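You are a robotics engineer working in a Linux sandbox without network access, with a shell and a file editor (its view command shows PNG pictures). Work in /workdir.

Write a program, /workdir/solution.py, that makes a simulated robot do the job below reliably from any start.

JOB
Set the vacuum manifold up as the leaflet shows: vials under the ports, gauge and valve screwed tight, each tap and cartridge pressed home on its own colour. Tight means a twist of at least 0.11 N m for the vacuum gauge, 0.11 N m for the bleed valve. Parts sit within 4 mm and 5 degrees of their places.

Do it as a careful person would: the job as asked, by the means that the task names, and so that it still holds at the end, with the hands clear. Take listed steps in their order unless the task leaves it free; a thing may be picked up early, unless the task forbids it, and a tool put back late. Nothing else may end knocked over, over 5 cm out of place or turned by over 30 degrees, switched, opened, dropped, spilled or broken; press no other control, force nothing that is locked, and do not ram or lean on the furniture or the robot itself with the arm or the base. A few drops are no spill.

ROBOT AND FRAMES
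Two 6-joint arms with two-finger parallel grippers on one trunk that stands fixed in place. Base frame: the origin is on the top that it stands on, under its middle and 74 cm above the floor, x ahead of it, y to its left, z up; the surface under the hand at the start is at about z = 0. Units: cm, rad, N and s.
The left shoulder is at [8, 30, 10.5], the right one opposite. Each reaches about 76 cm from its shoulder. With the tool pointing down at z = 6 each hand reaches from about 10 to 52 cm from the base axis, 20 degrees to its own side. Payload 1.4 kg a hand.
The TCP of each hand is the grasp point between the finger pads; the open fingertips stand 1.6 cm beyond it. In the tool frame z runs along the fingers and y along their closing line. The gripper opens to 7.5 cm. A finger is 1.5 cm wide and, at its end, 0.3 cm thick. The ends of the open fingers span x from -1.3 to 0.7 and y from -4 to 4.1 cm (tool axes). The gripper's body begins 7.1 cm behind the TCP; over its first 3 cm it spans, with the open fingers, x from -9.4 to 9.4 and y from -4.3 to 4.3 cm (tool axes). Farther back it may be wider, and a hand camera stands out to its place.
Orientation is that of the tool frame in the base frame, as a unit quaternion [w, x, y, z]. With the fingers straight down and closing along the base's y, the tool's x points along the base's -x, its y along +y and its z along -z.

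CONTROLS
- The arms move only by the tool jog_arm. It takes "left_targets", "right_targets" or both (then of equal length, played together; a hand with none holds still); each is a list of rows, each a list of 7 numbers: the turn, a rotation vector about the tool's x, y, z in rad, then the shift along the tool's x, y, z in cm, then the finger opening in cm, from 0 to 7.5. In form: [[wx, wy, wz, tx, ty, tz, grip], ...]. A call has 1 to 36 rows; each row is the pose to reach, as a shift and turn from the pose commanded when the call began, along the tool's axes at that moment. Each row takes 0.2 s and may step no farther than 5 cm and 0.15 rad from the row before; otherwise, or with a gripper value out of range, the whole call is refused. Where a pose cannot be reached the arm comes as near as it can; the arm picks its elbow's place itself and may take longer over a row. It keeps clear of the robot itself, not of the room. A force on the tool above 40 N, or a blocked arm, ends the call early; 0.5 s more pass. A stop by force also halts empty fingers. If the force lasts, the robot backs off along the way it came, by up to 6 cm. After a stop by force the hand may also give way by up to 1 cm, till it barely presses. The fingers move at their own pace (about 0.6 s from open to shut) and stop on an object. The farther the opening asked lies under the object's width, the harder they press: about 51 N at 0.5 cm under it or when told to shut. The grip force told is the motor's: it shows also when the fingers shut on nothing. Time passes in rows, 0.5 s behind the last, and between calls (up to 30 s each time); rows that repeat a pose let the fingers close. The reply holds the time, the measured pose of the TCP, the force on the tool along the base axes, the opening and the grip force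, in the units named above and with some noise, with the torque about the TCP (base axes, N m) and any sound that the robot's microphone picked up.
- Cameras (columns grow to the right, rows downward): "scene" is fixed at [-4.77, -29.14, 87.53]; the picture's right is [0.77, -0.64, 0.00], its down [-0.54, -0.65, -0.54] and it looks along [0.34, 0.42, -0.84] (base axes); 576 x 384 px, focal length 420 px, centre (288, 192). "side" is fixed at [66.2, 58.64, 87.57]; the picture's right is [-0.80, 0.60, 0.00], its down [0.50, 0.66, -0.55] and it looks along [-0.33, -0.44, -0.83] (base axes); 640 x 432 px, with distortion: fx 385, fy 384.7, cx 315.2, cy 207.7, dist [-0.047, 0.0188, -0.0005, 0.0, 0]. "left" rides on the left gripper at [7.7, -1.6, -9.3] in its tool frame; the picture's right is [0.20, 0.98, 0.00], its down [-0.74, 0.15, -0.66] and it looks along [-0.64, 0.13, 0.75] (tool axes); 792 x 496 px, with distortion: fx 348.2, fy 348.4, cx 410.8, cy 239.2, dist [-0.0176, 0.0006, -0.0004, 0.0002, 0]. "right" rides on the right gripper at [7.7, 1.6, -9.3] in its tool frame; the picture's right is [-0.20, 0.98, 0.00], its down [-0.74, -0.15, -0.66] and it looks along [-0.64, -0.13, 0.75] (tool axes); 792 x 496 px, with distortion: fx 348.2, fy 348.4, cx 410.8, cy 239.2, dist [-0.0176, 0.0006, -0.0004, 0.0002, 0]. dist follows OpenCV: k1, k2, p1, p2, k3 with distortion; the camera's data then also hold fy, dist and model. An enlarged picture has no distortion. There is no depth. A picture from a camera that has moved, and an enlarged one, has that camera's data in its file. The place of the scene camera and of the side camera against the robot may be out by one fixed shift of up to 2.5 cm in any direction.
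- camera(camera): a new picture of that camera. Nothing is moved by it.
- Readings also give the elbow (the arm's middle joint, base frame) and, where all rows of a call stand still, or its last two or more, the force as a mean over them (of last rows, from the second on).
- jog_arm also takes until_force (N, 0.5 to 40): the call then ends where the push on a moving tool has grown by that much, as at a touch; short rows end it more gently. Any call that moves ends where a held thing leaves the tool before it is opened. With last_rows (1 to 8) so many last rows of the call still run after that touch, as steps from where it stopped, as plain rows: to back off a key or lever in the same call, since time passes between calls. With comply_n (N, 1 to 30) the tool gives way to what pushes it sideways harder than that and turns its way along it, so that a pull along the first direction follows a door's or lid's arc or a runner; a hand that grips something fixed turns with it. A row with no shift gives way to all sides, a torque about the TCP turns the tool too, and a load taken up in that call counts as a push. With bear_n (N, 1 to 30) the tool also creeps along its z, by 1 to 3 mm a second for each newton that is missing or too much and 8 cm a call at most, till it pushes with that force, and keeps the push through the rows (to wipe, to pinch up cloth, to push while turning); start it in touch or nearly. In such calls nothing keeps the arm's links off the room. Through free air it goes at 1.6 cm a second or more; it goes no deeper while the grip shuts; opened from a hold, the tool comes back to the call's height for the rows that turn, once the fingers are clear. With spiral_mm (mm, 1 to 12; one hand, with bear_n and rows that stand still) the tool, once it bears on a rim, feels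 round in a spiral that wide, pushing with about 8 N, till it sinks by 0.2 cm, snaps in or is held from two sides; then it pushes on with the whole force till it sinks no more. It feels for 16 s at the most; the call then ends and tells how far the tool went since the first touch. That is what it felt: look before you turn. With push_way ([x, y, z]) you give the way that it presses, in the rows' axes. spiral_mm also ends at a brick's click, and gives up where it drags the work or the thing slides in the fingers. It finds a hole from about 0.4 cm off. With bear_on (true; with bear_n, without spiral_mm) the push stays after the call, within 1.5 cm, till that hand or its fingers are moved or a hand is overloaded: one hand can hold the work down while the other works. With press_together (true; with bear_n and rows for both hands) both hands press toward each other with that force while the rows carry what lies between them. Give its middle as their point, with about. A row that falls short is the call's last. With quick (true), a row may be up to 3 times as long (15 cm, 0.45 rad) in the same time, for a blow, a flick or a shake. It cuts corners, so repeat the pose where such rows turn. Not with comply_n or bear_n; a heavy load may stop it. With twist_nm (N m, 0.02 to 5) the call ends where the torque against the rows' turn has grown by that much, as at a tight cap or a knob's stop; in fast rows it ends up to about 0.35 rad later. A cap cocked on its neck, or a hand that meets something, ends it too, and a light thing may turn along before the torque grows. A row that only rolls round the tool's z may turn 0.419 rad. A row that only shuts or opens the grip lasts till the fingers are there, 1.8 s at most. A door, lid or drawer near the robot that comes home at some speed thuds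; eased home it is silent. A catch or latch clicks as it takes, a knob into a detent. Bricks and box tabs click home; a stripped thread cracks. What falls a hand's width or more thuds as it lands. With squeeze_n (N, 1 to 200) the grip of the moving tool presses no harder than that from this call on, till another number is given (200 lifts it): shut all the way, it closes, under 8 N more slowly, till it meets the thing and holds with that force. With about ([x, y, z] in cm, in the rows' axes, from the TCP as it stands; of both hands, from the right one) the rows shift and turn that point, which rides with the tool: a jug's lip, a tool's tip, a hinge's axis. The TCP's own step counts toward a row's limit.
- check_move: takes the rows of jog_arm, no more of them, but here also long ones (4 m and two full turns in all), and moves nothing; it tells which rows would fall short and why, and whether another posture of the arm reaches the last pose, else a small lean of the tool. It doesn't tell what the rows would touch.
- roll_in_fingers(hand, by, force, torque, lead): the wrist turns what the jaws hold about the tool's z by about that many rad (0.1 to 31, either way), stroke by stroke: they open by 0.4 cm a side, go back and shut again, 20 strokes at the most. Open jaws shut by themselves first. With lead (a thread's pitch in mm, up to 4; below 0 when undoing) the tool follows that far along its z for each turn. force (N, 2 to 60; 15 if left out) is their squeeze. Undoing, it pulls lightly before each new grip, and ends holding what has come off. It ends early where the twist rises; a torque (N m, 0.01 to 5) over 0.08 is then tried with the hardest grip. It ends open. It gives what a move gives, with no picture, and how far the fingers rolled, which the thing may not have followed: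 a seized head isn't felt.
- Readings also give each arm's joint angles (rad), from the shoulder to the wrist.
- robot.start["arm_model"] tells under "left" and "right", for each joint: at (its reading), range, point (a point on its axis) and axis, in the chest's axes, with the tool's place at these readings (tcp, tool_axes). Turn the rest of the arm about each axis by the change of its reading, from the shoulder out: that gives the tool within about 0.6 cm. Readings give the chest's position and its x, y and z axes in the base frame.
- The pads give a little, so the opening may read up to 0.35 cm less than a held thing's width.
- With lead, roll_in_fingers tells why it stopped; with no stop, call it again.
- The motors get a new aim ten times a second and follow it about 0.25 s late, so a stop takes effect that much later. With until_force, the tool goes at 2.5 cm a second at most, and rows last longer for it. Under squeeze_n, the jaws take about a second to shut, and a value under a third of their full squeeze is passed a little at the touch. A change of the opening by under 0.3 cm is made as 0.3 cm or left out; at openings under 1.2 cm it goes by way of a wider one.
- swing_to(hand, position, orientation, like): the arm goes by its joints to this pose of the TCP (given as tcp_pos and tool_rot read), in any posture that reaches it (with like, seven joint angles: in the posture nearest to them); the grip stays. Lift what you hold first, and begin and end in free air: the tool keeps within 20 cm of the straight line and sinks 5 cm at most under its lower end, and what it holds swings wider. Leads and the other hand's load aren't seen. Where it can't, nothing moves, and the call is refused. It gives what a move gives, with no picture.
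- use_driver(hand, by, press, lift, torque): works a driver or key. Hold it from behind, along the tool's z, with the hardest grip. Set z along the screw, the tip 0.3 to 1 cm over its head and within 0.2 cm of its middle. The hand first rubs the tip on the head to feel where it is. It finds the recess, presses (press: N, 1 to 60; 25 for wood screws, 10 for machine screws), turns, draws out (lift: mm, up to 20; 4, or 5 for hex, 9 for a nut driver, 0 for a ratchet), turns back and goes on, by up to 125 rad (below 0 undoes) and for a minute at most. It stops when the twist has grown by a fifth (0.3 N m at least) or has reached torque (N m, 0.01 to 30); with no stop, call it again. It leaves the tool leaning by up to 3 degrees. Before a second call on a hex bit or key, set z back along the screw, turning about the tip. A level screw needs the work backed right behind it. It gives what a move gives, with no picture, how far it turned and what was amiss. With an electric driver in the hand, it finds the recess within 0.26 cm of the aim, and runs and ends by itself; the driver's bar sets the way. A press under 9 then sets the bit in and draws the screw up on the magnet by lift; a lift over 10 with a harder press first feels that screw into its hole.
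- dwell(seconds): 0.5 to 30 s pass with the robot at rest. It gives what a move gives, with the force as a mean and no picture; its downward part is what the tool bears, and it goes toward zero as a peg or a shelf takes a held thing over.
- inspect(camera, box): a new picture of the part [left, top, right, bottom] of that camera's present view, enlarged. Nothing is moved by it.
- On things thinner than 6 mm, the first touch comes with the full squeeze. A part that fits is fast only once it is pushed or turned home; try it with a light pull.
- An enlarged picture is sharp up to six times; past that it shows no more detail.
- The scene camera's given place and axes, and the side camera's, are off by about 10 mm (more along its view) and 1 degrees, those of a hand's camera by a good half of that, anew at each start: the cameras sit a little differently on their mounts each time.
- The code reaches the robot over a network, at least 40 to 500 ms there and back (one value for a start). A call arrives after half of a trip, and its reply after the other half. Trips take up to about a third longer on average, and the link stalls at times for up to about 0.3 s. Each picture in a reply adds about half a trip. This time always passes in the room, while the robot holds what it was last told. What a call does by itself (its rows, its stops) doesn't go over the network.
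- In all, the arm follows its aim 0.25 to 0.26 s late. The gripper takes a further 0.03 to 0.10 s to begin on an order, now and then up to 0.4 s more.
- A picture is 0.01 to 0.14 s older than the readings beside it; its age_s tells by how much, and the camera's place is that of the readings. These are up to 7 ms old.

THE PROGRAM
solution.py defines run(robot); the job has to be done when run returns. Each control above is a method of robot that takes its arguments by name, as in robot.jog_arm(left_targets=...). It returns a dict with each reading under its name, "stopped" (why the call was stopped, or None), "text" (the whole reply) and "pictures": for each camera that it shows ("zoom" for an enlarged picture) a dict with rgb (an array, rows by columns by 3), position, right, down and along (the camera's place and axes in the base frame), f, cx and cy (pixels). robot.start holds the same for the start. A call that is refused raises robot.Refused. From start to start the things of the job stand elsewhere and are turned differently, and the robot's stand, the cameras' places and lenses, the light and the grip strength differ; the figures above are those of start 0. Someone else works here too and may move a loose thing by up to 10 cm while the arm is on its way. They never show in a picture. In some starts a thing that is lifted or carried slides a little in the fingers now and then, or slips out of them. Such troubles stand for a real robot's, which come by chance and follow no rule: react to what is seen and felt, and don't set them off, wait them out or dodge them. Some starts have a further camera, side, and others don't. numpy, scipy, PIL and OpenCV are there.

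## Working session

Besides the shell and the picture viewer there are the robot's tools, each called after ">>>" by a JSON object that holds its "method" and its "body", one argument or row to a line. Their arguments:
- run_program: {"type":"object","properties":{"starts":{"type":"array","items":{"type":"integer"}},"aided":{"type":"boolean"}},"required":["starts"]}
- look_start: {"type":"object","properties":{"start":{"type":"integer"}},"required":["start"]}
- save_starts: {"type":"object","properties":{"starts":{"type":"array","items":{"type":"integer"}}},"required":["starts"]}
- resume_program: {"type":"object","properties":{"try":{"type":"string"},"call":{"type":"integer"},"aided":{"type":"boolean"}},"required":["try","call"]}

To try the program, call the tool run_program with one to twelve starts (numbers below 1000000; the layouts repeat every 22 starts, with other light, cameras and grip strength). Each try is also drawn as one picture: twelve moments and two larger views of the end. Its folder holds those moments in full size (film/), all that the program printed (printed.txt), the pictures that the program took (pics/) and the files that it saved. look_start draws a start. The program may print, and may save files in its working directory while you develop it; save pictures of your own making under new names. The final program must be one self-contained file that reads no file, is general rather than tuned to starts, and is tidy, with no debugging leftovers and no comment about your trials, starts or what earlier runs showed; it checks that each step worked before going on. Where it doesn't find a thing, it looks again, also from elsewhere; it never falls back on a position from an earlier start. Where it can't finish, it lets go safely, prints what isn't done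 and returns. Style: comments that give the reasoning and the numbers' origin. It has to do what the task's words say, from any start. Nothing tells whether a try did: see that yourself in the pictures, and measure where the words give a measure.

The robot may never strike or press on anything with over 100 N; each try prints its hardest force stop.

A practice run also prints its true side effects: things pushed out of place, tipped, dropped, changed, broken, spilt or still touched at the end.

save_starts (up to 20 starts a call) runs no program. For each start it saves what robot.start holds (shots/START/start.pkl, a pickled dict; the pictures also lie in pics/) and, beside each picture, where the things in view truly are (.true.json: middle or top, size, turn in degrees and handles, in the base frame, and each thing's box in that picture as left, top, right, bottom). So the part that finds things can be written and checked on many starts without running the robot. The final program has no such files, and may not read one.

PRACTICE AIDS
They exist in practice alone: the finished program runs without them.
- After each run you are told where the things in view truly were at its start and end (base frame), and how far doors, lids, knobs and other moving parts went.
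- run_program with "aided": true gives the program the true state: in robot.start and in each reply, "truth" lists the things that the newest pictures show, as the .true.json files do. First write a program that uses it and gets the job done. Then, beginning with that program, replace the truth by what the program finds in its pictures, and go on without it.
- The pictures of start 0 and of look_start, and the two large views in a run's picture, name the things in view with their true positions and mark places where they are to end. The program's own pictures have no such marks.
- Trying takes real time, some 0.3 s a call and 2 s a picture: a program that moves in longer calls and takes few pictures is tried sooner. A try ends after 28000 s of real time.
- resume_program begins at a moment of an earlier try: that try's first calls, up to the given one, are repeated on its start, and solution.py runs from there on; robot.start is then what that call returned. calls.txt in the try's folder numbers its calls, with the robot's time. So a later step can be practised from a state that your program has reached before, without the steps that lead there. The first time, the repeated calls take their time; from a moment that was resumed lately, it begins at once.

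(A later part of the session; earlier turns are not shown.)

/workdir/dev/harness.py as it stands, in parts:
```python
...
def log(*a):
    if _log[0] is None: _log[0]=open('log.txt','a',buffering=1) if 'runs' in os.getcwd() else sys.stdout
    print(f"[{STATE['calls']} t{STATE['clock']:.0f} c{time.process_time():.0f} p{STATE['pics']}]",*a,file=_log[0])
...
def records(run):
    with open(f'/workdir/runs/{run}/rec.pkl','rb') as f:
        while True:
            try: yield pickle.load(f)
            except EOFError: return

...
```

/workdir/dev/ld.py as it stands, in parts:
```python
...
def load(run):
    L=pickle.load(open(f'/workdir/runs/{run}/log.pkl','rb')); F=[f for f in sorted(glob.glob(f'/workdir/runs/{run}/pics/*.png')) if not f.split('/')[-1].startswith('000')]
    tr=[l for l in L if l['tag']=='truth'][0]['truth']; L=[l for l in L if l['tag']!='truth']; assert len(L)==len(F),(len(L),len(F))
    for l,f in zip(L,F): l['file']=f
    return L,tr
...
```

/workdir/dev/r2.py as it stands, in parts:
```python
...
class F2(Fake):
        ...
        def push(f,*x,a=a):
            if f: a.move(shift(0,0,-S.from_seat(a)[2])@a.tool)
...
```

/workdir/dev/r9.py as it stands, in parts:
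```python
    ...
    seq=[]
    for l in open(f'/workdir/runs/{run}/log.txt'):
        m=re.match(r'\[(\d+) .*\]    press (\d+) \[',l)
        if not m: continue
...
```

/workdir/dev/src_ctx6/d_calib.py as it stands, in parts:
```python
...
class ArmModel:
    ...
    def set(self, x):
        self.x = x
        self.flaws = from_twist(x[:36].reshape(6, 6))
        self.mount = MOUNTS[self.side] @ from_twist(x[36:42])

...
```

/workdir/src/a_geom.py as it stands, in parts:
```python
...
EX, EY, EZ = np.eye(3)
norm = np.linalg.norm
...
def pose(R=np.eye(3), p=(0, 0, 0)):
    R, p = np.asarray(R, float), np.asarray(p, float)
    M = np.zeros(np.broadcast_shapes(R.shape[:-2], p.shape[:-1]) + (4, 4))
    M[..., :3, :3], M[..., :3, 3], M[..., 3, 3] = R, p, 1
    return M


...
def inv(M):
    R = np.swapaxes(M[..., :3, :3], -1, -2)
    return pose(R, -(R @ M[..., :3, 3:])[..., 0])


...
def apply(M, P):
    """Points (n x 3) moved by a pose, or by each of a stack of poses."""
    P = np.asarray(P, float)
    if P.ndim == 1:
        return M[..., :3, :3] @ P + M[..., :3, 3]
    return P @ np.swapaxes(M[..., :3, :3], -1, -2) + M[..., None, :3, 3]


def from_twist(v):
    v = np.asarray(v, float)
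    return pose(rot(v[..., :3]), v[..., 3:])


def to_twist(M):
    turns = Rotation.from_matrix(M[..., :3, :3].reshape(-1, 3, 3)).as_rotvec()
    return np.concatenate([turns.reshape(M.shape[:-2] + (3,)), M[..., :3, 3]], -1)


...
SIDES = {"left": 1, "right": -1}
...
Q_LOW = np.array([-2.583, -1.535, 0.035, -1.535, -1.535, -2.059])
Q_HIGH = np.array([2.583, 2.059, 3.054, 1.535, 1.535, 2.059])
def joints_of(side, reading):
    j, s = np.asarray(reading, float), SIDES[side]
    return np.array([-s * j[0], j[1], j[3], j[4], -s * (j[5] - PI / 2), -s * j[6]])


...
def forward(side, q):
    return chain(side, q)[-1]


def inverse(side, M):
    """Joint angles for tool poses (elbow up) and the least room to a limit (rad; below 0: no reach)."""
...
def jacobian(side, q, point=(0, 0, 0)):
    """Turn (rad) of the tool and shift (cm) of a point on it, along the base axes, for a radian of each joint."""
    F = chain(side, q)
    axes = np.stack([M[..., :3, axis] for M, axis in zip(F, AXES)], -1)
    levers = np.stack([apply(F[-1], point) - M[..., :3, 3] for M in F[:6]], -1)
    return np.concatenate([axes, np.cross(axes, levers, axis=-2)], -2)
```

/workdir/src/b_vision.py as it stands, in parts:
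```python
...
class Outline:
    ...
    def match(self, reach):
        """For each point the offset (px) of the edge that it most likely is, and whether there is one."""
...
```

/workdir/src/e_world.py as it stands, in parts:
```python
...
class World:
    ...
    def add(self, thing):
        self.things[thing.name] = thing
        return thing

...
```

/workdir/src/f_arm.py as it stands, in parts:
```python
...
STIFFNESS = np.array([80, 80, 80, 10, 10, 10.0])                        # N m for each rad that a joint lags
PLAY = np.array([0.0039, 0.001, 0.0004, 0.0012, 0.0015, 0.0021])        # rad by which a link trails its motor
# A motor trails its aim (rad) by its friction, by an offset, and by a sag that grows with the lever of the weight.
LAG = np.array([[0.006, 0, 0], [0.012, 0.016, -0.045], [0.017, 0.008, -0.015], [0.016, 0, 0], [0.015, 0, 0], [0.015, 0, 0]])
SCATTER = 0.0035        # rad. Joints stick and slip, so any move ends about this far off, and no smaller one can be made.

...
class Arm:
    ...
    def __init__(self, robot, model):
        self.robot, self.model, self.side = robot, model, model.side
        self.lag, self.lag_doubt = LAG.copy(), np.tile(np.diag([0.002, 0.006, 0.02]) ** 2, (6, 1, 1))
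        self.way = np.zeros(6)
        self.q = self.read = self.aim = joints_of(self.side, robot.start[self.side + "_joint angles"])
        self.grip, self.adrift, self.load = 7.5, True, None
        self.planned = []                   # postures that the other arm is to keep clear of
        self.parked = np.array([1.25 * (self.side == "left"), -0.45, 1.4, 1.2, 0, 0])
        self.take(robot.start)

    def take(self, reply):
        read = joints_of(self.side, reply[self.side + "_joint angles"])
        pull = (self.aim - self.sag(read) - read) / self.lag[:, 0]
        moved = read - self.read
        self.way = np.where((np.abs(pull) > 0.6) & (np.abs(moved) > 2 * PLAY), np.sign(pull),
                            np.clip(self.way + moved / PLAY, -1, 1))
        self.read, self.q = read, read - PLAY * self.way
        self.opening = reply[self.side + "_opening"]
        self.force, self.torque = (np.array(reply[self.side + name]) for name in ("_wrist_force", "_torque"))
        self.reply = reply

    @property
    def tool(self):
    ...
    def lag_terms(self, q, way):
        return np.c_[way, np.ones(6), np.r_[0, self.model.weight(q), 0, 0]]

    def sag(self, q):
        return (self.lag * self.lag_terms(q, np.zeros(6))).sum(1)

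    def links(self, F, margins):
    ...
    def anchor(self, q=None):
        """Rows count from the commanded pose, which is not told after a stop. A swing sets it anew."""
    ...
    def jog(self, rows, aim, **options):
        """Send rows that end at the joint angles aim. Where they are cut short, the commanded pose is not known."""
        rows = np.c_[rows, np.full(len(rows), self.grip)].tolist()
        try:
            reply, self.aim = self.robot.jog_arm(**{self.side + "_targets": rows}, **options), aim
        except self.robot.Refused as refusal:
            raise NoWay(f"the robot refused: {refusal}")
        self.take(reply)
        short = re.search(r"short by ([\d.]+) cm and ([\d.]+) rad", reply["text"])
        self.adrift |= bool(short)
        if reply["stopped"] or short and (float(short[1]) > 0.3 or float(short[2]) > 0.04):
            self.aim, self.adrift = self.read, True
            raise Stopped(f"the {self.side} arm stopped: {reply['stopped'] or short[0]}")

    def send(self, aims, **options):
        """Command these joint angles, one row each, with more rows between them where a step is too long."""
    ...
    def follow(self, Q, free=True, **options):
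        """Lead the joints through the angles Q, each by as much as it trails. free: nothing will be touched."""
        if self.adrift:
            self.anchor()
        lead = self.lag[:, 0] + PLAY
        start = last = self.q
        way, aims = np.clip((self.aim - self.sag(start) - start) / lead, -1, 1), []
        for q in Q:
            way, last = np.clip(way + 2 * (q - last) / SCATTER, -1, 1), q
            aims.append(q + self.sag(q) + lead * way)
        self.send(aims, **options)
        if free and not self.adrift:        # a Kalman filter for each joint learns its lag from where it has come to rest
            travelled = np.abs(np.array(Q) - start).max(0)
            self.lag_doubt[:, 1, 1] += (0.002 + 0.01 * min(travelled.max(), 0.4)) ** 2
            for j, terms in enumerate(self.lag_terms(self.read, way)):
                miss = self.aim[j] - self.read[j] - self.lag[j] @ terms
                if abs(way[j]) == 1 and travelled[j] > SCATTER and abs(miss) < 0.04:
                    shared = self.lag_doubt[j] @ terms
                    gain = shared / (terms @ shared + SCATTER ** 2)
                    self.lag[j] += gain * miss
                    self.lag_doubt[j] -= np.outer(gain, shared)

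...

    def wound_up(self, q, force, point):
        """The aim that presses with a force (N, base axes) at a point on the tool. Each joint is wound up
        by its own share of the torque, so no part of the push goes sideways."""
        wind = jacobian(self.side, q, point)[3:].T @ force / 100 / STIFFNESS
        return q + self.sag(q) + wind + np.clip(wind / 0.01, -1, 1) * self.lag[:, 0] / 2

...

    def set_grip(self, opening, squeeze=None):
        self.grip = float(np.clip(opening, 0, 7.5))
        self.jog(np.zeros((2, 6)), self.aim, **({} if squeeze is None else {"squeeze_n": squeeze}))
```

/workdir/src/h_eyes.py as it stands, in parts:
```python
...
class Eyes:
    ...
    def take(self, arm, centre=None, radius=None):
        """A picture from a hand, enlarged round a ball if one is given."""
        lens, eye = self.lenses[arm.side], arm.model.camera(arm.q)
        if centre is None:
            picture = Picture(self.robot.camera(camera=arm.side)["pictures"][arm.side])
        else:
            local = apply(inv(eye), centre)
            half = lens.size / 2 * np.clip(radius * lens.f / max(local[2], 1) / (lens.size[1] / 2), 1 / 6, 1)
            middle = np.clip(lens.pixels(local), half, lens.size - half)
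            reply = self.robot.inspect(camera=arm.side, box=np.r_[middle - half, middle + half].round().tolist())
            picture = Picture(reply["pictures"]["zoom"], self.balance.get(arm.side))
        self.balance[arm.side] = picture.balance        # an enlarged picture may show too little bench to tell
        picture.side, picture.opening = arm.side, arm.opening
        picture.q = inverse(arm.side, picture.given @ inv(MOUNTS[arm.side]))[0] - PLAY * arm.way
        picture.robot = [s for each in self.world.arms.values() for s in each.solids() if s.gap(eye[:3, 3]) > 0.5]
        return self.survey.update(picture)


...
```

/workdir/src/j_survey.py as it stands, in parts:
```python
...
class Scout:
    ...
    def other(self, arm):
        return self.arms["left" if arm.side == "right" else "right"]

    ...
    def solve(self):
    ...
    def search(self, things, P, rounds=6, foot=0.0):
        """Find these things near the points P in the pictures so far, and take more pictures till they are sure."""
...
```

```bash
cd /workdir/runs; for n in 33 34 35 36 37 38 39 40 41 42 43; do echo $n $(tail -1 014_start$n/log.txt | cut -c1-30) $(grep -m1 missing 014_start$n/log.txt | cut -c1-26) $(stat -c %y 014_start$n/survey.pkl 014_start$n/log.txt | cut -c12-19); done; stat -c %y ../old/b014.py; grep -h " SET " 014_start41/log.txt | cut -c1-60; nproc; free -m
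```

```text
33 [1119 t2542 c148 p258] END ['v [84 t308 c61 p34] missing 15:28:54 16:55:42
34 [1032 t2656 c274 p424] END ['c [79 t236 c69 p33] missing 15:27:59 16:43:09
35 [560 t1343 c186 p141] END ['va [77 t258 c57 p32] missing 15:27:58 16:08:02
36 [1003 t1990 c163 p285] END ['v [84 t262 c66 p36] missing 15:27:30 16:41:40
37 [232 t666 c107 p101] big rack [68 t208 c59 p30] missing 15:27:47 15:41:10
38 [860 t1566 c171 p239] END ['co [83 t260 c75 p36] missing 15:28:52 16:22:49
39 [990 t1996 c201 p240] END ['re [94 t311 c87 p38] missing 15:30:12 16:43:02
40 [1458 t2539 c172 p349] END ['r [73 t226 c47 p32] missing 15:28:00 17:04:49
41 [1129 t2549 c131 p288] END ['g [80 t312 c62 p34] missing 15:28:58 16:57:26
42 [740 t1756 c144 p220] END ['co [84 t270 c58 p34] missing 15:27:48 16:26:32
43 [1205 t2516 c109 p256] END ['r [71 t249 c51 p30] missing 15:28:15 16:49:31
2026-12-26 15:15:59.522483510 +0000
[159 t468 c66 p53] SET rack
[187 t533 c67 p60] SET vial 1
[211 t587 c69 p67] SET vial 2
[234 t636 c73 p74] SET vial 3
[261 t694 c81 p81] SET vial 4
[286 t747 c88 p88] SET vial 5
[388 t928 c94 p120] SET cover
[497 t1189 c98 p142] SET gauge
[643 t1511 c103 p171] SET valve
[706 t1651 c106 p186] SET red tap
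[771 t1788 c110 p202] SET purple tap
[861 t1993 c116 p223] SET blue tap
[1012 t2299 c124 p262] SET yellow tap
2
               total        used        free      shared  buff/cache   available
Mem:            3984         349        3622          13         244        3635
Swap:              0           0           0
```

```bash
cd /workdir/dev; cat > r7.py <<'E'
from harness import *
from a_geom import *
ok=[];bad=[]
for n in (33,39,40,41,43):
    run=f'014_start{n}'; cmd={}
    for c,name,k,o,tag,aims in records(run):
        if name=='swing_to':
            cmd[k['hand']]=pose(Rotation.from_quat(np.roll(k['orientation'],-1)).as_matrix(),k['position'])
        if name=='jog_arm':
            for s in SIDES:
                if s+'_targets' in k and s in cmd:
                    rows=np.array(k[s+'_targets'])[:,:6]; all_=cmd[s]@from_twist(rows); cmd[s]=all_[-1]
                    read=joints_of(s,o[s+'_joint angles']); M=cmd[s]
                    if o['stopped']:
                        m=re.search(r'row (\d+)',o['stopped']); M=all_[int(m[1])-1] if m else M
                    aim=inverse(s,M)[0]; d=to_twist(inv(forward(s,read))@M)
                    t=(np.abs(aim-read)[3:5].max(),f"{n} {c} wind {(aim-read)[1:5].round(2)} cm {norm(d[3:]):.1f} rad {norm(d[:3]):.2f} F {o[s+'_wrist_force'][2]} {len(rows)}r {(o['stopped'] or '')[10:17]} {o.get('heard') or ''}")
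                    if norm(d[3:])>7: (bad if o['stopped'] else ok).append(t)
print('OK'); print('\n'.join(t[1] for t in sorted(ok)[-7:])); print('BAD'); print('\n'.join(t[1] for t in sorted(bad) if float(t[1].split('[')[1].split()[0])<.175))
print([o['stopped'] for c,name,k,o,tag,aims in records('014_start33') if c==843])
E
python r7.py | cut -c1-250 | head -40
```

```text
OK
40 476 wind [ 0.35 -0.88 -0.03 -0.97] cm 29.2 rad 2.17 F -5.3 36r  
40 482 wind [ 0.94 -1.36  0.12 -1.36] cm 37.7 rad 1.72 F -2.9 36r  
40 488 wind [ 0.94 -1.36  0.12 -1.36] cm 37.7 rad 1.72 F -2.4 2r  
40 474 wind [ 0.    0.27 -0.56 -1.4 ] cm 11.4 rad 1.80 F -4.3 34r  
40 455 wind [-0.02  0.13 -0.16 -1.56] cm 11.7 rad 1.59 F -2.8 25r  
40 459 wind [ 0.51 -0.4   0.03 -1.62] cm 23.1 rad 2.10 F -3.0 36r  
40 471 wind [ 0.51 -0.4   0.03 -1.62] cm 23.0 rad 2.10 F -3.1 2r  
BAD
39 879 wind [ 0.11  0.08  0.23 -0.03] cm 13.1 rad 0.42 F 0.7 4r  row 4  
43 1026 wind [ 0.04  0.03  0.23 -0.01] cm 8.3 rad 0.29 F -0.6 7r  row 7  
39 881 wind [ 0.14  0.11  0.3  -0.04] cm 16.9 rad 0.56 F 2.6 8r  row 8  
39 960 wind [ 0.11  0.08  0.32 -0.02] cm 16.5 rad 0.52 F -0.2 4r  row 4  
39 851 wind [0.14 0.11 0.32 0.05] cm 17.6 rad 0.58 F 2.1 4r  row 4  
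43 1028 wind [ 0.08  0.06  0.36 -0.01] cm 14.3 rad 0.50 F -0.2 9r  row 9  
40 1393 wind [ 0.1   0.11  0.37 -0.  ] cm 16.0 rad 0.58 F 3.2 4r  row 4  
40 1321 wind [0.16 0.13 0.4  0.11] cm 16.7 rad 0.69 F 0.5 10r  row 10 
40 1319 wind [0.17 0.15 0.41 0.11] cm 18.2 rad 0.73 F 2.0 4r  row 4  
40 1448 wind [0.14 0.14 0.43 0.09] cm 17.5 rad 0.72 F 1.6 10r  row 10 
40 1446 wind [0.15 0.15 0.44 0.07] cm 18.6 rad 0.75 F 3.1 3r  row 3  
39 962 wind [ 0.15  0.09  0.45 -0.02] cm 21.2 rad 0.69 F 0.7 10r  row 10 
40 1450 wind [0.12 0.17 0.45 0.08] cm 18.9 rad 0.75 F 2.2 9r  row 9  
43 1030 wind [ 0.12  0.08  0.47 -0.01] cm 19.0 rad 0.66 F 2.9 11r  row 11 
40 1215 wind [ 0.12  0.08 -0.16 -0.53] cm 13.9 rad 0.53 F 1.2 6r  row 6  snap
40 1217 wind [ 0.12  0.06 -0.15 -0.54] cm 13.7 rad 0.54 F 2.4 11r  row 11 
40 1401 wind [ 0.15  0.15  0.54 -0.01] cm 21.9 rad 0.85 F 2.4 12r  row 12 
40 1399 wind [ 0.15  0.15  0.56 -0.03] cm 22.4 rad 0.87 F 4.6 13r  row 13 
40 1397 wind [ 0.14  0.18  0.56 -0.03] cm 23.7 rad 0.89 F 3.9 12r  row 12 
40 1395 wind [ 0.15  0.17  0.57 -0.01] cm 23.1 rad 0.88 F 3.8 12r  row 12 
['stopped in row 4 (right hand): the arm was blocked; the commanded pose is now the measured one']
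```

```bash
cd /workdir/dev; cat > r7.py <<'E'
from harness import *
from a_geom import *
for n,a,b in ((39,848,852),(39,876,882),(39,957,961),(43,1022,1031),(40,1390,1394),(40,1211,1216)):
    run=f'014_start{n}'; cmd={}
    for c,name,k,o,tag,aims in records(run):
        if name=='swing_to':
            cmd[k['hand']]=pose(Rotation.from_quat(np.roll(k['orientation'],-1)).as_matrix(),k['position'])
        if name=='jog_arm':
            for s in SIDES:
                if s+'_targets' in k and s in cmd:
                    rows=np.array(k[s+'_targets'])[:,:6]; all_=cmd[s]@from_twist(rows); cmd[s]=all_[-1]
                    read=joints_of(s,o[s+'_joint angles']); M=cmd[s]
                    aim=inverse(s,M)[0]; d=to_twist(inv(forward(s,read))@M)
                    if a<=c<=b: print(f"{n} {c} wind {(aim-read)[1:5].round(2)} cm {norm(d[3:]):.1f} rad {norm(d[:3]):.2f} F {o[s+'_wrist_force'][2]} {len(rows)}r aim {aim[1:5].round(2)} {(o['stopped'] or '')[10:17]+(o['stopped'] or '')[30:52]} {o.get('heard') or ''}")
E
python r7.py | cut -c1-150 | head -40
```

```text
39 849 wind [0.07 0.03 0.14 0.03] cm 7.5 rad 0.24 F 12.1 4r aim [ 0.7   1.07  0.74 -0.1 ]  
39 850 wind [0.11 0.07 0.23 0.05] cm 12.5 rad 0.41 F 16.5 4r aim [ 0.73  1.14  0.82 -0.09]  
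39 851 wind [0.14 0.11 0.32 0.05] cm 17.6 rad 0.58 F 2.1 4r aim [ 0.74  1.21  0.87 -0.07]  row 4  the arm was blocked;  
39 878 wind [ 0.07  0.03  0.13 -0.02] cm 7.5 rad 0.23 F 5.6 7r aim [0.73 1.03 0.77 0.17]  
39 879 wind [ 0.11  0.08  0.23 -0.03] cm 13.1 rad 0.42 F 0.7 4r aim [0.75 1.11 0.83 0.16]  row 4  the arm was blocked;  
39 881 wind [ 0.14  0.11  0.3  -0.04] cm 16.9 rad 0.56 F 2.6 8r aim [0.79 1.12 0.92 0.15]  row 8  the arm was blocked;  
39 959 wind [ 0.07  0.05  0.17 -0.01] cm 9.4 rad 0.29 F 7.9 5r aim [ 0.47  1.85 -0.29  0.47]  
39 960 wind [ 0.11  0.08  0.32 -0.02] cm 16.5 rad 0.52 F -0.2 4r aim [ 0.52  1.9  -0.18  0.48]  row 4  the arm was blocked;  
43 1022 wind [ 0.02  0.01  0.   -0.  ] cm 1.0 rad 0.03 F 3.3 2r aim [ 0.08  2.43 -0.93 -0.37]  
43 1023 wind [ 0.03  0.01 -0.03 -0.02] cm 0.9 rad 0.02 F 3.8 8r aim [ 0.17  2.48 -1.12 -0.41]  
43 1026 wind [ 0.04  0.03  0.23 -0.01] cm 8.3 rad 0.29 F -0.6 7r aim [ 0.18  2.49 -0.84 -0.4 ]  row 7  the arm was blocked;  
43 1028 wind [ 0.08  0.06  0.36 -0.01] cm 14.3 rad 0.50 F -0.2 9r aim [ 0.22  2.52 -0.69 -0.4 ]  row 9  the arm was blocked;  
43 1030 wind [ 0.12  0.08  0.47 -0.01] cm 19.0 rad 0.66 F 2.9 11r aim [ 0.24  2.54 -0.57 -0.4 ]  row 11: the arm was blocked; 
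40 1391 wind [ 0.05  0.03  0.16 -0.  ] cm 6.6 rad 0.24 F 6.8 5r aim [-0.17  2.21  0.36  0.07]  
40 1392 wind [ 0.07  0.08  0.26 -0.  ] cm 11.2 rad 0.40 F 15.8 4r aim [-0.15  2.25  0.47  0.07]  
40 1393 wind [ 0.1   0.11  0.37 -0.  ] cm 16.0 rad 0.58 F 3.2 4r aim [-0.14  2.31  0.54  0.08]  row 4  the arm was blocked;  
40 1212 wind [ 0.04  0.02 -0.04 -0.13] cm 3.8 rad 0.13 F 9.9 5r aim [0.5  1.76 1.22 0.97]  
40 1213 wind [ 0.06  0.04 -0.07 -0.22] cm 6.5 rad 0.23 F 16.5 4r aim [0.53 1.78 1.18 0.87]  
40 1214 wind [ 0.08  0.05 -0.1  -0.31] cm 8.8 rad 0.31 F 21.3 4r aim [0.55 1.8  1.15 0.8 ]  
40 1215 wind [ 0.12  0.08 -0.16 -0.53] cm 13.9 rad 0.53 F 1.2 6r aim [0.56 1.86 1.06 0.6 ]  row 6 the arm was blocked; t snap
```

```bash
cd /workdir/dev; cat > r7.py <<'E'
from harness import *
from a_geom import *
K=np.array([80,80,80,10,10,10.])
X=[];Y=[];T=[]
for n in (33,39,40,41,43):
    run=f'014_start{n}'; cmd={}; t0=0
    presses={int(m[1]) for l in open(f'/workdir/runs/{run}/log.txt') for m in [re.match(r'\[(\d+) .*\]    press (\d+) \[',l)] if m}
    for c,name,k,o,tag,aims in records(run):
        dt=o.get('clock',t0)-t0; t0+=dt
        if name=='swing_to':
            cmd[k['hand']]=pose(Rotation.from_quat(np.roll(k['orientation'],-1)).as_matrix(),k['position'])
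        if name=='jog_arm':
            for s in SIDES:
                if s+'_targets' in k and s in cmd:
                    rows=np.array(k[s+'_targets'])[:,:6]; all_=cmd[s]@from_twist(rows); cmd[s]=all_[-1]
                    if c not in presses: continue
                    read=joints_of(s,o[s+'_joint angles']); M=cmd[s]; aim=inverse(s,M)[0]
                    if o['stopped']: read=read+.08*(aim-read)
                    A=forward(s,read); d=to_twist(inv(A)@M); w=aim-read
                    if norm(d[3:])<6: continue
                    J=jacobian(s,read); F=np.linalg.solve(J.T*np.r_[1,1,1,.01,.01,.01],w*K)
                    f=dict(lag=norm(d[3:]),ang=norm(d[:3]),lx=abs(d[3]),ly=abs(d[4]),lz=d[5],perp=norm(d[3:5]),dz=A[2,3]-M[2,3],dxy=norm((A-M)[:2,3]),z=M[2,3],F=-F[5],sh=w[1],el=w[2],wp=abs(w[3]),wy=abs(w[4]),wm=abs(w[3:5]).max(),pitch=A[2,2],rows=len(rows),extra=dt-.2*len(rows))
                    X.append(list(f.values())); Y.append(bool(o['stopped'])); T.append((n,c))
X=np.array(X);Y=np.array(Y);names=list(f); print(len(Y),Y.sum())
res=[]
for i,j in itertools.combinations(range(len(names)-1),2):
    Z=X[:,[i,j]]/X[:,[i,j]].std(0)
    for a in np.radians(np.arange(0,360,4)):
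        v=Z@[np.cos(a),np.sin(a)]; o=np.argsort(v); e=np.r_[0,np.cumsum(Y[o])]+np.r_[(~Y).sum(),(~Y).sum()-np.cumsum(~Y[o])]
        res.append((e.min(),names[i],names[j],(np.array([np.cos(a),np.sin(a)])/X[:,[i,j]].std(0)).round(3),v[o][min(e.argmin(),len(v)-1)].round(2)))
seen=set()
for r in sorted(res,key=lambda r:r[0]):
    if r[1:3] not in seen and len(seen)<8: seen.add(r[1:3]); print(r)
i=names.index('dz'); print(names)
for k in np.argsort(X[:,i]):
    if (Y[k] and X[k,i]<12.5) or (not Y[k] and X[k,i]>9.5): print(T[k],'STOP' if Y[k] else 'ok  ',X[k].round(2).tolist())
E
python r7.py | cut -c1-190 | head -50
```

```text
317 42
(np.int64(10), 'lag', 'ly', array([ 0.23, -0.11]), np.float64(3.01))
(np.int64(11), 'lag', 'F', array([ 0.23, -0.04]), np.float64(2.56))
(np.int64(11), 'lag', 'wy', array([ 0.21, -4.55]), np.float64(2.66))
(np.int64(11), 'lx', 'ly', array([ 0.21, -0.11]), np.float64(2.55))
(np.int64(11), 'lx', 'perp', array([ 0.19, -0.12]), np.float64(0.86))
(np.int64(11), 'ly', 'perp', array([-0.13,  0.22]), np.float64(2.69))
(np.int64(11), 'ly', 'z', array([-0.2 , -0.26]), np.float64(-1.43))
(np.int64(11), 'dz', 'rows', array([0.26, 0.19]), np.float64(4.18))
['lag', 'ang', 'lx', 'ly', 'lz', 'perp', 'dz', 'dxy', 'z', 'F', 'sh', 'el', 'wp', 'wy', 'wm', 'pitch', 'rows', 'extra']
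(43, 1026) STOP [7.62, 0.27, 7.28, 0.78, -2.1, 7.32, 7.29, 2.19, 7.19, 3.25, 0.04, 0.03, 0.21, 0.01, 0.21, 0.01, 7.0, 3.0]
(40, 1448) STOP [16.03, 0.66, 15.95, 0.26, -1.57, 15.95, 9.0, 13.26, 5.38, 25.77, 0.13, 0.13, 0.4, 0.08, 0.4, -0.77, 10.0, 1.0]
(40, 1321) STOP [15.28, 0.64, 14.69, 4.22, -0.08, 15.28, 9.31, 12.12, 5.18, 23.99, 0.14, 0.12, 0.36, 0.11, 0.36, -0.76, 10.0, 1.1]
(40, 1053) ok   [11.93, 0.49, 9.81, 4.14, 5.4, 10.64, 9.54, 7.17, 4.71, 25.5, 0.14, 0.09, 0.1, 0.36, 0.36, -0.87, 3.0, 0.6]
(40, 1450) STOP [17.35, 0.69, 17.16, 0.48, -2.55, 17.16, 9.57, 14.47, 4.74, 32.81, 0.11, 0.16, 0.42, 0.07, 0.42, -0.74, 9.0, 1.1]
(33, 702) ok   [10.28, 0.38, 9.99, 2.32, -0.63, 10.26, 9.59, 3.69, 5.73, 15.62, 0.09, 0.07, 0.21, 0.07, 0.21, -0.2, 4.0, 1.1]
(40, 1240) ok   [14.95, 0.61, 13.22, 6.99, -0.24, 14.95, 9.61, 11.46, 4.91, 35.64, 0.11, 0.15, 0.3, 0.22, 0.3, -0.67, 4.0, 0.6]
(40, 1343) ok   [14.55, 0.6, 12.55, 7.35, 0.19, 14.54, 9.62, 10.91, 5.04, 31.81, 0.12, 0.14, 0.29, 0.24, 0.29, -0.66, 4.0, 0.6]
(40, 1054) ok   [12.06, 0.47, 10.09, 3.65, 5.49, 10.73, 9.79, 7.03, 4.39, 28.2, 0.14, 0.09, 0.08, 0.35, 0.35, -0.87, 3.0, 0.6]
(40, 1446) STOP [17.06, 0.69, 16.94, 0.18, -2.02, 16.94, 9.79, 13.97, 4.44, 28.83, 0.14, 0.14, 0.41, 0.06, 0.41, -0.75, 3.0, 1.1]
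(40, 1346) ok   [14.17, 0.59, 12.64, 6.37, 0.75, 14.15, 9.9, 10.14, 4.7, 25.37, 0.14, 0.11, 0.28, 0.25, 0.28, -0.67, 3.0, 0.6]
(43, 789) ok   [10.49, 0.37, 9.88, 1.65, 3.11, 10.01, 9.9, 3.45, 5.11, 17.03, 0.1, 0.06, 0.08, 0.29, 0.29, -0.56, 4.0, 1.0]
(40, 1055) ok   [12.55, 0.49, 10.38, 4.73, 5.24, 11.41, 10.0, 7.59, 4.13, 35.49, 0.12, 0.12, 0.08, 0.37, 0.37, -0.85, 4.0, 0.5]
(40, 1345) ok   [14.1, 0.57, 12.74, 5.96, 0.88, 14.07, 10.09, 9.85, 4.47, 26.36, 0.15, 0.12, 0.27, 0.23, 0.27, -0.66, 4.0, 0.6]
(33, 975) ok   [12.87, 0.46, 12.47, 2.45, 1.99, 12.71, 10.13, 7.93, 5.41, 21.06, 0.11, 0.1, 0.25, 0.09, 0.25, -0.71, 4.0, 1.0]
(39, 879) STOP [12.01, 0.38, 11.7, 1.44, 2.3, 11.79, 10.34, 6.1, 5.2, 16.63, 0.1, 0.08, 0.21, 0.03, 0.21, -0.66, 4.0, 1.2]
(40, 1344) ok   [15.04, 0.6, 13.12, 7.35, 0.36, 15.03, 10.38, 10.88, 4.21, 34.01, 0.13, 0.14, 0.28, 0.22, 0.28, -0.65, 3.0, 0.5]
(40, 1445) ok   [18.56, 0.73, 18.27, 0.24, -3.26, 18.27, 10.41, 15.37, 4.07, 35.65, 0.11, 0.17, 0.44, 0.06, 0.44, -0.72, 5.0, 0.6]
(40, 1319) STOP [16.63, 0.67, 16.01, 4.46, -0.6, 16.62, 10.45, 12.93, 3.95, 28.44, 0.16, 0.13, 0.38, 0.1, 0.38, -0.73, 4.0, 1.1]
(33, 847) ok   [12.95, 0.5, 11.25, 2.16, 6.04, 11.45, 10.51, 7.56, 4.01, 20.94, 0.18, 0.1, 0.21, 0.08, 0.21, -0.88, 7.0, 1.1]
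(40, 1317) ok   [17.87, 0.71, 16.89, 5.5, -1.89, 17.77, 10.58, 14.4, 4.08, 32.99, 0.13, 0.16, 0.42, 0.1, 0.42, -0.71, 5.0, 0.6]
(40, 1393) STOP [14.67, 0.53, 14.48, 0.69, -2.25, 14.49, 10.64, 10.09, 4.09, 19.79, 0.09, 0.1, 0.34, 0.0, 0.34, -0.57, 4.0, 1.6]
(33, 955) STOP [13.55, 0.53, 12.13, 0.06, 6.05, 12.13, 10.81, 8.17, 3.79, 21.59, 0.18, 0.11, 0.23, 0.05, 0.23, -0.89, 9.0, 1.2]
(39, 850) ok   [12.54, 0.41, 12.37, 0.28, 2.07, 12.37, 10.83, 6.33, 5.55, 11.38, 0.11, 0.07, 0.23, 0.05, 0.23, -0.64, 4.0, 0.7]
(33, 845) STOP [13.37, 0.51, 11.73, 2.14, 6.04, 11.93, 10.85, 7.81, 3.72, 22.27, 0.18, 0.11, 0.22, 0.06, 0.22, -0.88, 9.0, 1.5]
(40, 1318) ok   [18.14, 0.71, 17.22, 5.38, -1.91, 18.04, 11.0, 14.43, 3.53, 35.28, 0.13, 0.16, 0.41, 0.1, 0.41, -0.7, 3.0, 0.6]
(39, 655) ok   [11.55, 0.41, 10.78, 2.41, 3.36, 11.05, 11.06, 3.32, 4.09, 18.57, 0.1, 0.06, 0.01, 0.38, 0.38, -0.52, 4.0, 0.6]
(33, 842) ok   [14.55, 0.56, 13.22, 3.36, 5.04, 13.64, 11.12, 9.38, 3.38, 32.2, 0.17, 0.13, 0.25, 0.09, 0.25, -0.86, 4.0, 1.2]
(33, 952) ok   [15.28, 0.59, 14.62, 0.09, 4.43, 14.62, 11.27, 10.31, 3.21, 27.86, 0.18, 0.12, 0.29, 0.03, 0.29, -0.86, 7.0, 1.1]
(33, 950) STOP [15.26, 0.59, 14.5, 0.38, 4.76, 14.5, 11.38, 10.17, 3.03, 33.42, 0.18, 0.13, 0.28, 0.04, 0.28, -0.86, 5.0, 1.5]
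(33, 1006) ok   [13.49, 0.51, 12.71, 2.97, 3.43, 13.05, 11.4, 7.22, 3.4, 22.71, 0.16, 0.1, 0.17, 0.27, 0.27, -0.68, 9.0, 1.0]
(40, 1217) STOP [12.54, 0.5, 11.88, 3.26, 2.35, 12.32, 11.77, 4.33, 1.43, 26.84, 0.11, 0.05, 0.14, 0.5, 0.5, -0.44, 11.0, 1.0]
(33, 843) STOP [15.49, 0.58, 14.13, 3.72, 5.14, 14.61, 11.89, 9.93, 2.45, 38.43, 0.18, 0.14, 0.25, 0.07, 0.25, -0.85, 4.0, 1.3]
(40, 1219) ok   [12.67, 0.47, 12.02, 3.31, 2.27, 12.47, 11.91, 4.33, 1.48, 29.29, 0.11, 0.06, 0.16, 0.47, 0.47, -0.42, 11.0, 0.5]
(40, 1215) STOP [12.8, 0.49, 11.95, 3.91, 2.43, 12.57, 11.97, 4.54, 1.09, 30.37, 0.11, 0.07, 0.15, 0.48, 0.48, -0.45, 6.0, 1.0]
(33, 1002) ok   [14.98, 0.58, 13.64, 5.61, 2.63, 14.75, 12.02, 8.94, 2.86, 25.75, 0.16, 0.11, 0.23, 0.27, 0.27, -0.66, 4.0, 1.1]
(33, 953) STOP [15.56, 0.59, 14.6, 0.31, 5.4, 14.6, 12.04, 9.87, 2.41, 26.43, 0.2, 0.12, 0.27, 0.03, 0.27, -0.86, 3.0, 0.9]
(43, 1028) STOP [13.16, 0.46, 12.19, 1.86, -4.6, 12.33, 12.13, 5.11, 1.93, 9.86, 0.07, 0.06, 0.34, 0.01, 0.34, -0.01, 9.0, 1.5]
(40, 1401) STOP [20.13, 0.78, 19.5, 1.07, -4.87, 19.53, 12.14, 16.06, 1.88, 26.32, 0.14, 0.14, 0.5, 0.01, 0.5, -0.63, 12.0, 0.7]
(33, 982) STOP [17.31, 0.67, 16.7, 4.07, 2.0, 17.19, 12.29, 12.18, 2.33, 25.71, 0.18, 0.13, 0.36, 0.12, 0.36, -0.75, 10.0, 1.6]
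```

```bash
cd /workdir; cp -r src old/src014; python - <<'E'
import re
p='src/f_arm.py'; s=open(p).read()
s=s.replace('''LAG = np.array([[0.006, 0, 0], [0.012, 0.016, -0.045], [0.017, 0.008, -0.015], [0.016, 0, 0], [0.015, 0, 0], [0.015, 0, 0]])
''','''LAG = np.array([[0.0063, 0, 0], [0.0106, -0.006, 0.017], [0.0135, -0.005, 0.005], [0.013, -0.001, -0.002],
                [0.015, 0, 0], [0.014, 0, 0]])
FLEX = 0.085            # under a load, a link gives way against its motor by this share of the motor's lag
MOST_WIND = np.array([0.2, 0.2, 0.2, 0.5, 0.5, 0.5])                    # rad of lag, beyond which the arm counts as blocked
WEIGHTS = {"cover": 3.4, "rack": 1.5, "gauge": 0.8, "valve": 0.8}       # N, by the sag that they cause
''')
s=s.replace("np.tile(np.diag([0.002, 0.006, 0.02]) ** 2, (6, 1, 1))","np.tile(np.diag([0.002, 0.006, 0.009]) ** 2, (6, 1, 1))")
s=s.replace('''        self.planned = []                   # postures''','''        self.snaps = 0                      # how often a push fit was heard to take, less how often one came out
        self.planned = []                   # postures''')
s=s.replace('''        pull = (self.aim - self.sag(read) - read) / self.lag[:, 0]
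        moved = read - self.read
        self.way = np.where((np.abs(pull) > 0.6) & (np.abs(moved) > 2 * PLAY), np.sign(pull),
                            np.clip(self.way + moved / PLAY, -1, 1))
        self.read, self.q = read, read - PLAY * self.way
''','''        pull, friction, moved = self.aim - self.sag(read) - read, self.lag[:, 0], read - self.read
        self.way = np.where((np.abs(pull) > 0.6 * friction) & (np.abs(moved) > 2 * PLAY), np.sign(pull),
                            np.clip(self.way + moved / PLAY, -1, 1))
        strain = pull - np.clip(pull, -friction, friction) + self.bearing(read)
        self.read, self.q = read, read - PLAY * self.way - FLEX * strain
''')
s=s.replace('''        self.reply = reply

''','''        heard = str(reply.get("heard"))
        self.snaps += len(re.findall("snap|click", heard)) - heard.count("pop")

''')
s=s.replace('''    def sag(self, q):
        return (self.lag * self.lag_terms(q, np.zeros(6))).sum(1)
''','''    def wind(self, q, point):
        """By how much each joint has to be wound up for each newton that a point on the tool presses down with."""
        return -jacobian(self.side, q, point)[..., 5, :] / 100 / STIFFNESS

    def strength(self, q, point):
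        """How hard that point can press (N)."""
        wind = self.wind(q, point)
        room = np.minimum(np.where(wind > 0, Q_HIGH - q, q - Q_LOW) - 0.02, MOST_WIND)
        return (np.maximum(room, 0.02) / (np.abs(wind) + 1e-6)).min(-1)

    def bearing(self, q):
        """The wind that bears the load's weight."""
        weight = 0 if self.load is None else WEIGHTS.get(self.load.kind, 0)
        return -weight * self.wind(q, apply(inv(self.load.grip), 2.4 * EZ)) if weight else np.zeros(6)

    def sag(self, q):
        return (self.lag * self.lag_terms(q, np.zeros(6))).sum(1) + self.bearing(q)
''')
s=s.replace('''        self.take(reply)
        short = re.search(r"short by ([\\d.]+) cm and ([\\d.]+) rad", reply["text"])
        self.adrift |= bool(short)
        if reply["stopped"] or short and (float(short[1]) > 0.3 or float(short[2]) > 0.04):
            self.aim, self.adrift = self.read, True
            raise Stopped''','''        short = re.search(r"short by ([\\d.]+) cm and ([\\d.]+) rad", reply["text"])
        stopped = reply["stopped"] or short and (float(short[1]) > 0.3 or float(short[2]) > 0.04)
        if stopped:
            self.aim = joints_of(self.side, reply[self.side + "_joint angles"])
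        self.adrift |= bool(short or stopped)
        self.take(reply)
        if stopped:
            raise Stopped''')
s=s.replace('''            aims.append(q + self.sag(q) + lead * way)
''','''            aims.append(q + self.sag(q) + FLEX * self.bearing(q) + lead * way)
''')
s=s.replace('''            for j, terms in enumerate(self.lag_terms(self.read, way)):
                miss = self.aim[j] - self.read[j] - self.lag[j] @ terms
                if abs(way[j]) == 1 and travelled[j] > SCATTER and abs(miss) < 0.04:
                    shared = self.lag_doubt[j] @ terms
                    gain = shared / (terms @ shared + SCATTER ** 2)
                    self.lag[j] += gain * miss
''','''            lags = self.aim - self.read - self.bearing(self.read)
            for j, terms in enumerate(self.lag_terms(self.read, way)):
                # A lag that is far off the usual one means that the arm has touched something after all.
                if abs(way[j]) == 1 and travelled[j] > SCATTER and abs(lags[j] - LAG[j] @ terms) < 0.035:
                    shared = self.lag_doubt[j] @ terms
                    gain = shared / (terms @ shared + SCATTER ** 2)
                    self.lag[j] += gain * (lags[j] - self.lag[j] @ terms)
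''')
a=s.index('    def wound_up('); b=s.index('    def set_grip(')
s=s[:a]+'''    def push(self, forces, point, q=None):
        """Press straight down with a point of the tool that is in touch, in the posture q, with one force (N) after
        the other. Each joint is wound up by its own share of the torque, so no part of the push goes sideways."""
        if self.adrift:
            self.anchor()
        q, aims = self.q if q is None else q, [self.aim]
        for force in forces:
            wind = min(force, self.strength(q, point)) * self.wind(q, point)
            aim = q + self.sag(q) + (1 + FLEX) * wind + np.clip(wind / 0.02, -1, 1) * self.lag[:, 0] / 2
            aims += list(np.linspace(aims[-1], aim, 3 + int(np.abs(aim - aims[-1]).max() / 0.06))[1:])
        self.send(aims[1:])

'''+s[b:]
open(p,'w').write(s)
p='src/h_eyes.py'; s=open(p).read()
s=s.replace("[0] - PLAY * arm.way","[0] + arm.q - arm.read")
open(p,'w').write(s)
E
grep -n "\.reply\|wound_up\|\.push(" src/*.py dev/*.py | cut -c1-140; sed -n 282,321p src/b_vision.py; cat dev/all2.sh; cat dev/r2.py
```

```text
src/m_job.py:31:                    arm.push(force, foot, arm.model.solve(tool)[0])
src/m_job.py:37:            arm.push(0, foot)
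src/m_job.py:60:            arm.push(0, PAD)
src/m_job.py:226:            arm.push(0, PAD)
dev/harness.py:61:    return re.sub(r'\b(left|right)_[a-z_ ]+: *(\[[^\]]*\]|[-\d.]+)|chest \w+: *\[.*\]|clock: [\d.]+|\s+',' ',re.sub(r'\w+ 
class Fit:
    """pose; info: what the pictures tell about it; seen: edge points in view; score: the share found."""

    def __init__(self, M, info, seen, score):
        self.pose, self.info, self.seen, self.score = M, info, seen, score


def fit(shape, M, pictures, prior, reaches, screens=lambda picture: (), mean=None):
    """Move a shape from M till its edges lie on the pictures' edges. prior: covariance round mean (or M).
    reaches: how far (cm, but 2 px at least) an edge is sought in each round."""
    mean = M if mean is None else mean
    stiffness = np.linalg.inv(prior)
    for n, reach in enumerate(reaches):
        if n % 2 == 0:
            outlines = [o for o in (Outline(p, shape, M, screens(p)) for p in pictures) if len(o.points) > 3]
        if not outlines:
            return Fit(M, np.zeros((6, 6)), 0, 0.0)
        rows, seen = [], 0
        for o in outlines:
            o.place(M)
            pixels = np.clip(reach * o.scale, 2, 60)
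            offset, ok = o.match(pixels)
            rows.append(np.c_[o.jacobian(M), offset, np.full(len(ok), pixels)][ok])
            seen += len(ok)
        rows = np.vstack(rows)
        J, error, pixels = rows[:, :6], rows[:, 6], rows[:, 7]
        back, x = to_twist(inv(M) @ mean), np.zeros(6)
        # Neighbouring points err alike, so each counts as no better than 1.5 px.
        for width in (0.5, 0.35, 0.25, 0.25, 0.25):
            weight = 1 / (1 + ((error - J @ x) / (width * pixels)) ** 2) ** 2 / np.maximum(1.5, pixels / 2) ** 2
            info = J.T @ (J * weight[:, None])
            x = np.linalg.solve(info + stiffness, J.T @ (weight * error) + stiffness @ back)
        M = M @ from_twist(x)
    return Fit(trued(M), info, seen, (np.abs(error - J @ x) < pixels / 2).sum() / seen)


def narrowing(first, last):
    """Reaches for a fit, each two thirds of the one before."""
    return np.geomspace(max(first, last), last, 2 + int(np.log(max(first / last, 1)) / 0.4))

#!/bin/bash
L="${@:-0 1 2 3 4 5 6 7 8 9 10 12}"
echo $L | tr ' ' '\n' | xargs -P2 -I{} sh -c 'python r2.py {} > /tmp/r2_{}.txt 2>&1'
for n in $L; do echo "== $n: $(grep -c '\] stage' /tmp/r2_$n.txt) stages; $(tail -1 /tmp/r2_$n.txt | cut -c1-150)"; grep "TROUBLE" /tmp/r2_$n.txt | cut -d']' -f2 | sort | uniq -c | sort -rn | head -4 | cut -c1-120; done
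# offline smoke test of the job: stored survey + a fake robot; pictures tell nothing
from fake import *
from sv import *
from m_job import *
import m_job,k_hands; k_hands.paint_on=lambda *a:1
m_job.save=lambda *a:0; STATE['until']=1e9
class F2(Fake):
    def inspect(s,camera,box):
        r=s.camera(camera); return dict(pictures=dict(zoom=r['pictures'][camera]))
    def jog_arm(s,**k):
        r=Fake.jog_arm(s,**k); side='left' if 'left_targets' in k else 'right'
        if r[side+'_opening']==0: r[side+'_opening']=s.now[side+'_opening']=s.job.now.width
        return r
    def roll_in_fingers(s,**k): return dict(s.now)
def make(n,old=None):
    old=old or restore(f'/tmp/found{n}.pkl'); F=F2(n); S=Job(Tap(F)); F.job=S; S.survey=S.eyes.survey=old.survey; S.calibrating=False
    for s,a in S.arms.items(): a.model=old.survey.arms[s]; a.anchor(old.arms[s].q)
    for k,t in old.world.things.items(): S.world.things[k].pose=t.pose
    S.unseen.pose=None; S.walls.pose=S.holders.pose
    S.sought=lambda thing,M,*a:Fit(M,np.eye(6)*1e4,100,.9)
    S.arms["right"].parked[0] = np.interp(S.walls.pose[1, 3], [-35, -27, -10], [-1, -0.6, 0])
    grasp=S.grasp
    def t2(arm,thing,*c): S.now=thing; return grasp(arm,thing,*c)
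    S.grasp=t2
    def s2(p):
        angle,arm,grip=S.best_stroke(p); log('   strokes',arm.side,round(angle,2),np.degrees(angle_between(grip[:3,2],-EZ)).round())
        tools=shift(p.pose[:3,3])@turn(EZ,[0,-angle/2,-angle])@grip; S.reach(arm,shift(0,0,2.5)@tools[0],6); S.watch(arm,p,tools); p.pose=S.places[p].pose; S.done(p)
    S.screw=s2
    for a in S.arms.values():
        def push(f,*x,a=a):
            if f: a.move(shift(0,0,-S.from_seat(a)[2])@a.tool)
        a.push=push
    let_go=S.let_go
    S.let_go=lambda arm,M=None:let_go(arm,None if arm.load.kind in FASTENED and M is not None and M[2,3]>9 else M)
    S.seek_manifold=lambda:0
    def seek(p): raise Trouble('not found')
    S.seek=seek
    return S
if __name__=='__main__':
    for n in map(int,sys.argv[1:]): S=make(n); [S.do_step(x) for x in S.steps()]; S.withdraw(); log('END',[p.name for x in S.steps() for p in x if p not in S.built])
```

```bash
cd /workdir/runs; grep -h -c TROUBLE 014_start*/log.txt | tr '\n' ' '; for n in 33 34 35 36 38 39 40 41 42 43; do grep TROUBLE 014_start$n/log.txt | grep -v "does not sit\|not found" | sed -E "s/^\[([0-9]+) [^]]*\] TROUBLE/$n \1/" | cut -c1-110 | awk '{k=$0; sub(/^[0-9]+ [0-9]+/,"",k); if(!(k in s)){s[k]=1; print}}'; done; sed -n 24,90p ../src/b_vision.py | grep -n "cache\|astype"
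```

```text
24 12 45 36 3 13 76 37 14 13 31 33 660 the jaws have not shut on the green tap as they should
33 806 the jaws have not shut on the yellow tap as they should
33 898 no free way for the left arm
33 908 no free way for the right arm
33 1036 the jaws do not get round the blue tap
34 272 the left arm stopped: stopped in row 29 (left hand): the held thing left the tool; the commanded pose i
35 89 the jaws have not shut on the rack as they should
35 119 the rack is not where it was seen
35 559 there is no spot to put the valve down
36 180 the jaws have not shut on the vial 4 as they should
36 227 the manifold is not where it was seen
36 455 the jaws do not get round the vial 1
36 495 the left arm stopped: stopped in row 6 (left hand): the force on the tool passed its limit at 40 N (the
36 505 the left arm stopped: stopped in row 8 (left hand): the force on the tool passed its limit at 41 N (the
36 595 the jaws have not shut on the vial 1 as they should
36 615 the vial 1 is not where it was seen
36 733 the vial 5 is not where it was seen
36 758 the jaws do not get round the yellow tap
36 811 the jaws do not get round the cover
38 334 the vial 5 does not go in
38 353 the vial 5 is not where it was seen
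38 520 the manifold is not where it was seen
38 606 the jaws do not get round the cover
39 445 the jaws have not shut on the valve as they should
39 447 the valve is not where it was seen
39 570 the left arm stopped: stopped in row 1 (left hand): the held thing left the tool; the commanded pose is
39 714 the jaws have not shut on the yellow tap as they should
39 788 no free way for the left arm
39 989 there is no spot to put the red tap down
40 149 the rack does not go in
40 468 the left arm stopped: short by 0.5 cm and 0.0 rad
40 485 the left arm stopped: short by 0.4 cm and 0.035 rad
40 497 the cover is not where it was seen
40 629 the left arm stopped: short by 1.2 cm and 0.105 rad
40 706 the right arm stopped: short by 0.0 cm and 0.052 rad
40 920 the jaws have not shut on the red tap as they should
40 1061 no free way for the left arm
40 1156 no free way for the right arm
41 360 the cover does not go in
41 625 the right arm stopped: stopped in row 4 (right hand): the held thing left the tool; the commanded pose 
42 244 the left arm stopped: short by 1.6 cm and 0.087 rad
42 267 the vial 5 is not where it was seen
42 418 the cover does not go in
42 456 the jaws do not get round the cover
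42 557 the manifold is not where it was seen
43 157 the rack does not go in
43 237 the left arm stopped: stopped in row 2 (left hand): the force on the tool passed its limit at 40 N (the
43 278 the jaws do not get round the rack
43 705 the left arm stopped: stopped in row 4 (left hand): the held thing left the tool; the commanded pose is
43 717 the left arm stopped: short by 0.0 cm and 0.052 rad
43 753 the jaws do not get round the green tap
43 1014 the purple tap does not go in
43 1076 the jaws have not shut on the purple tap as they should
16:        px = self.rgb[::6, ::6].reshape(-1, 3).astype(float)
19:        return (middle.mean() / middle).astype(np.float32)
23:        return channels(self).astype(np.float32) / 32
26:        return sample(channels(self), uv).astype(np.float32) / 32
54:@functools.lru_cache(maxsize=32)
57:    smooth = cv2.GaussianBlur(picture.rgb.astype(np.float32), (0, 0), 0.7)
61:    return (cv2.merge([cv2.transform(smooth, OPPONENT * picture.balance), green]) * 32).astype(np.int16)
```

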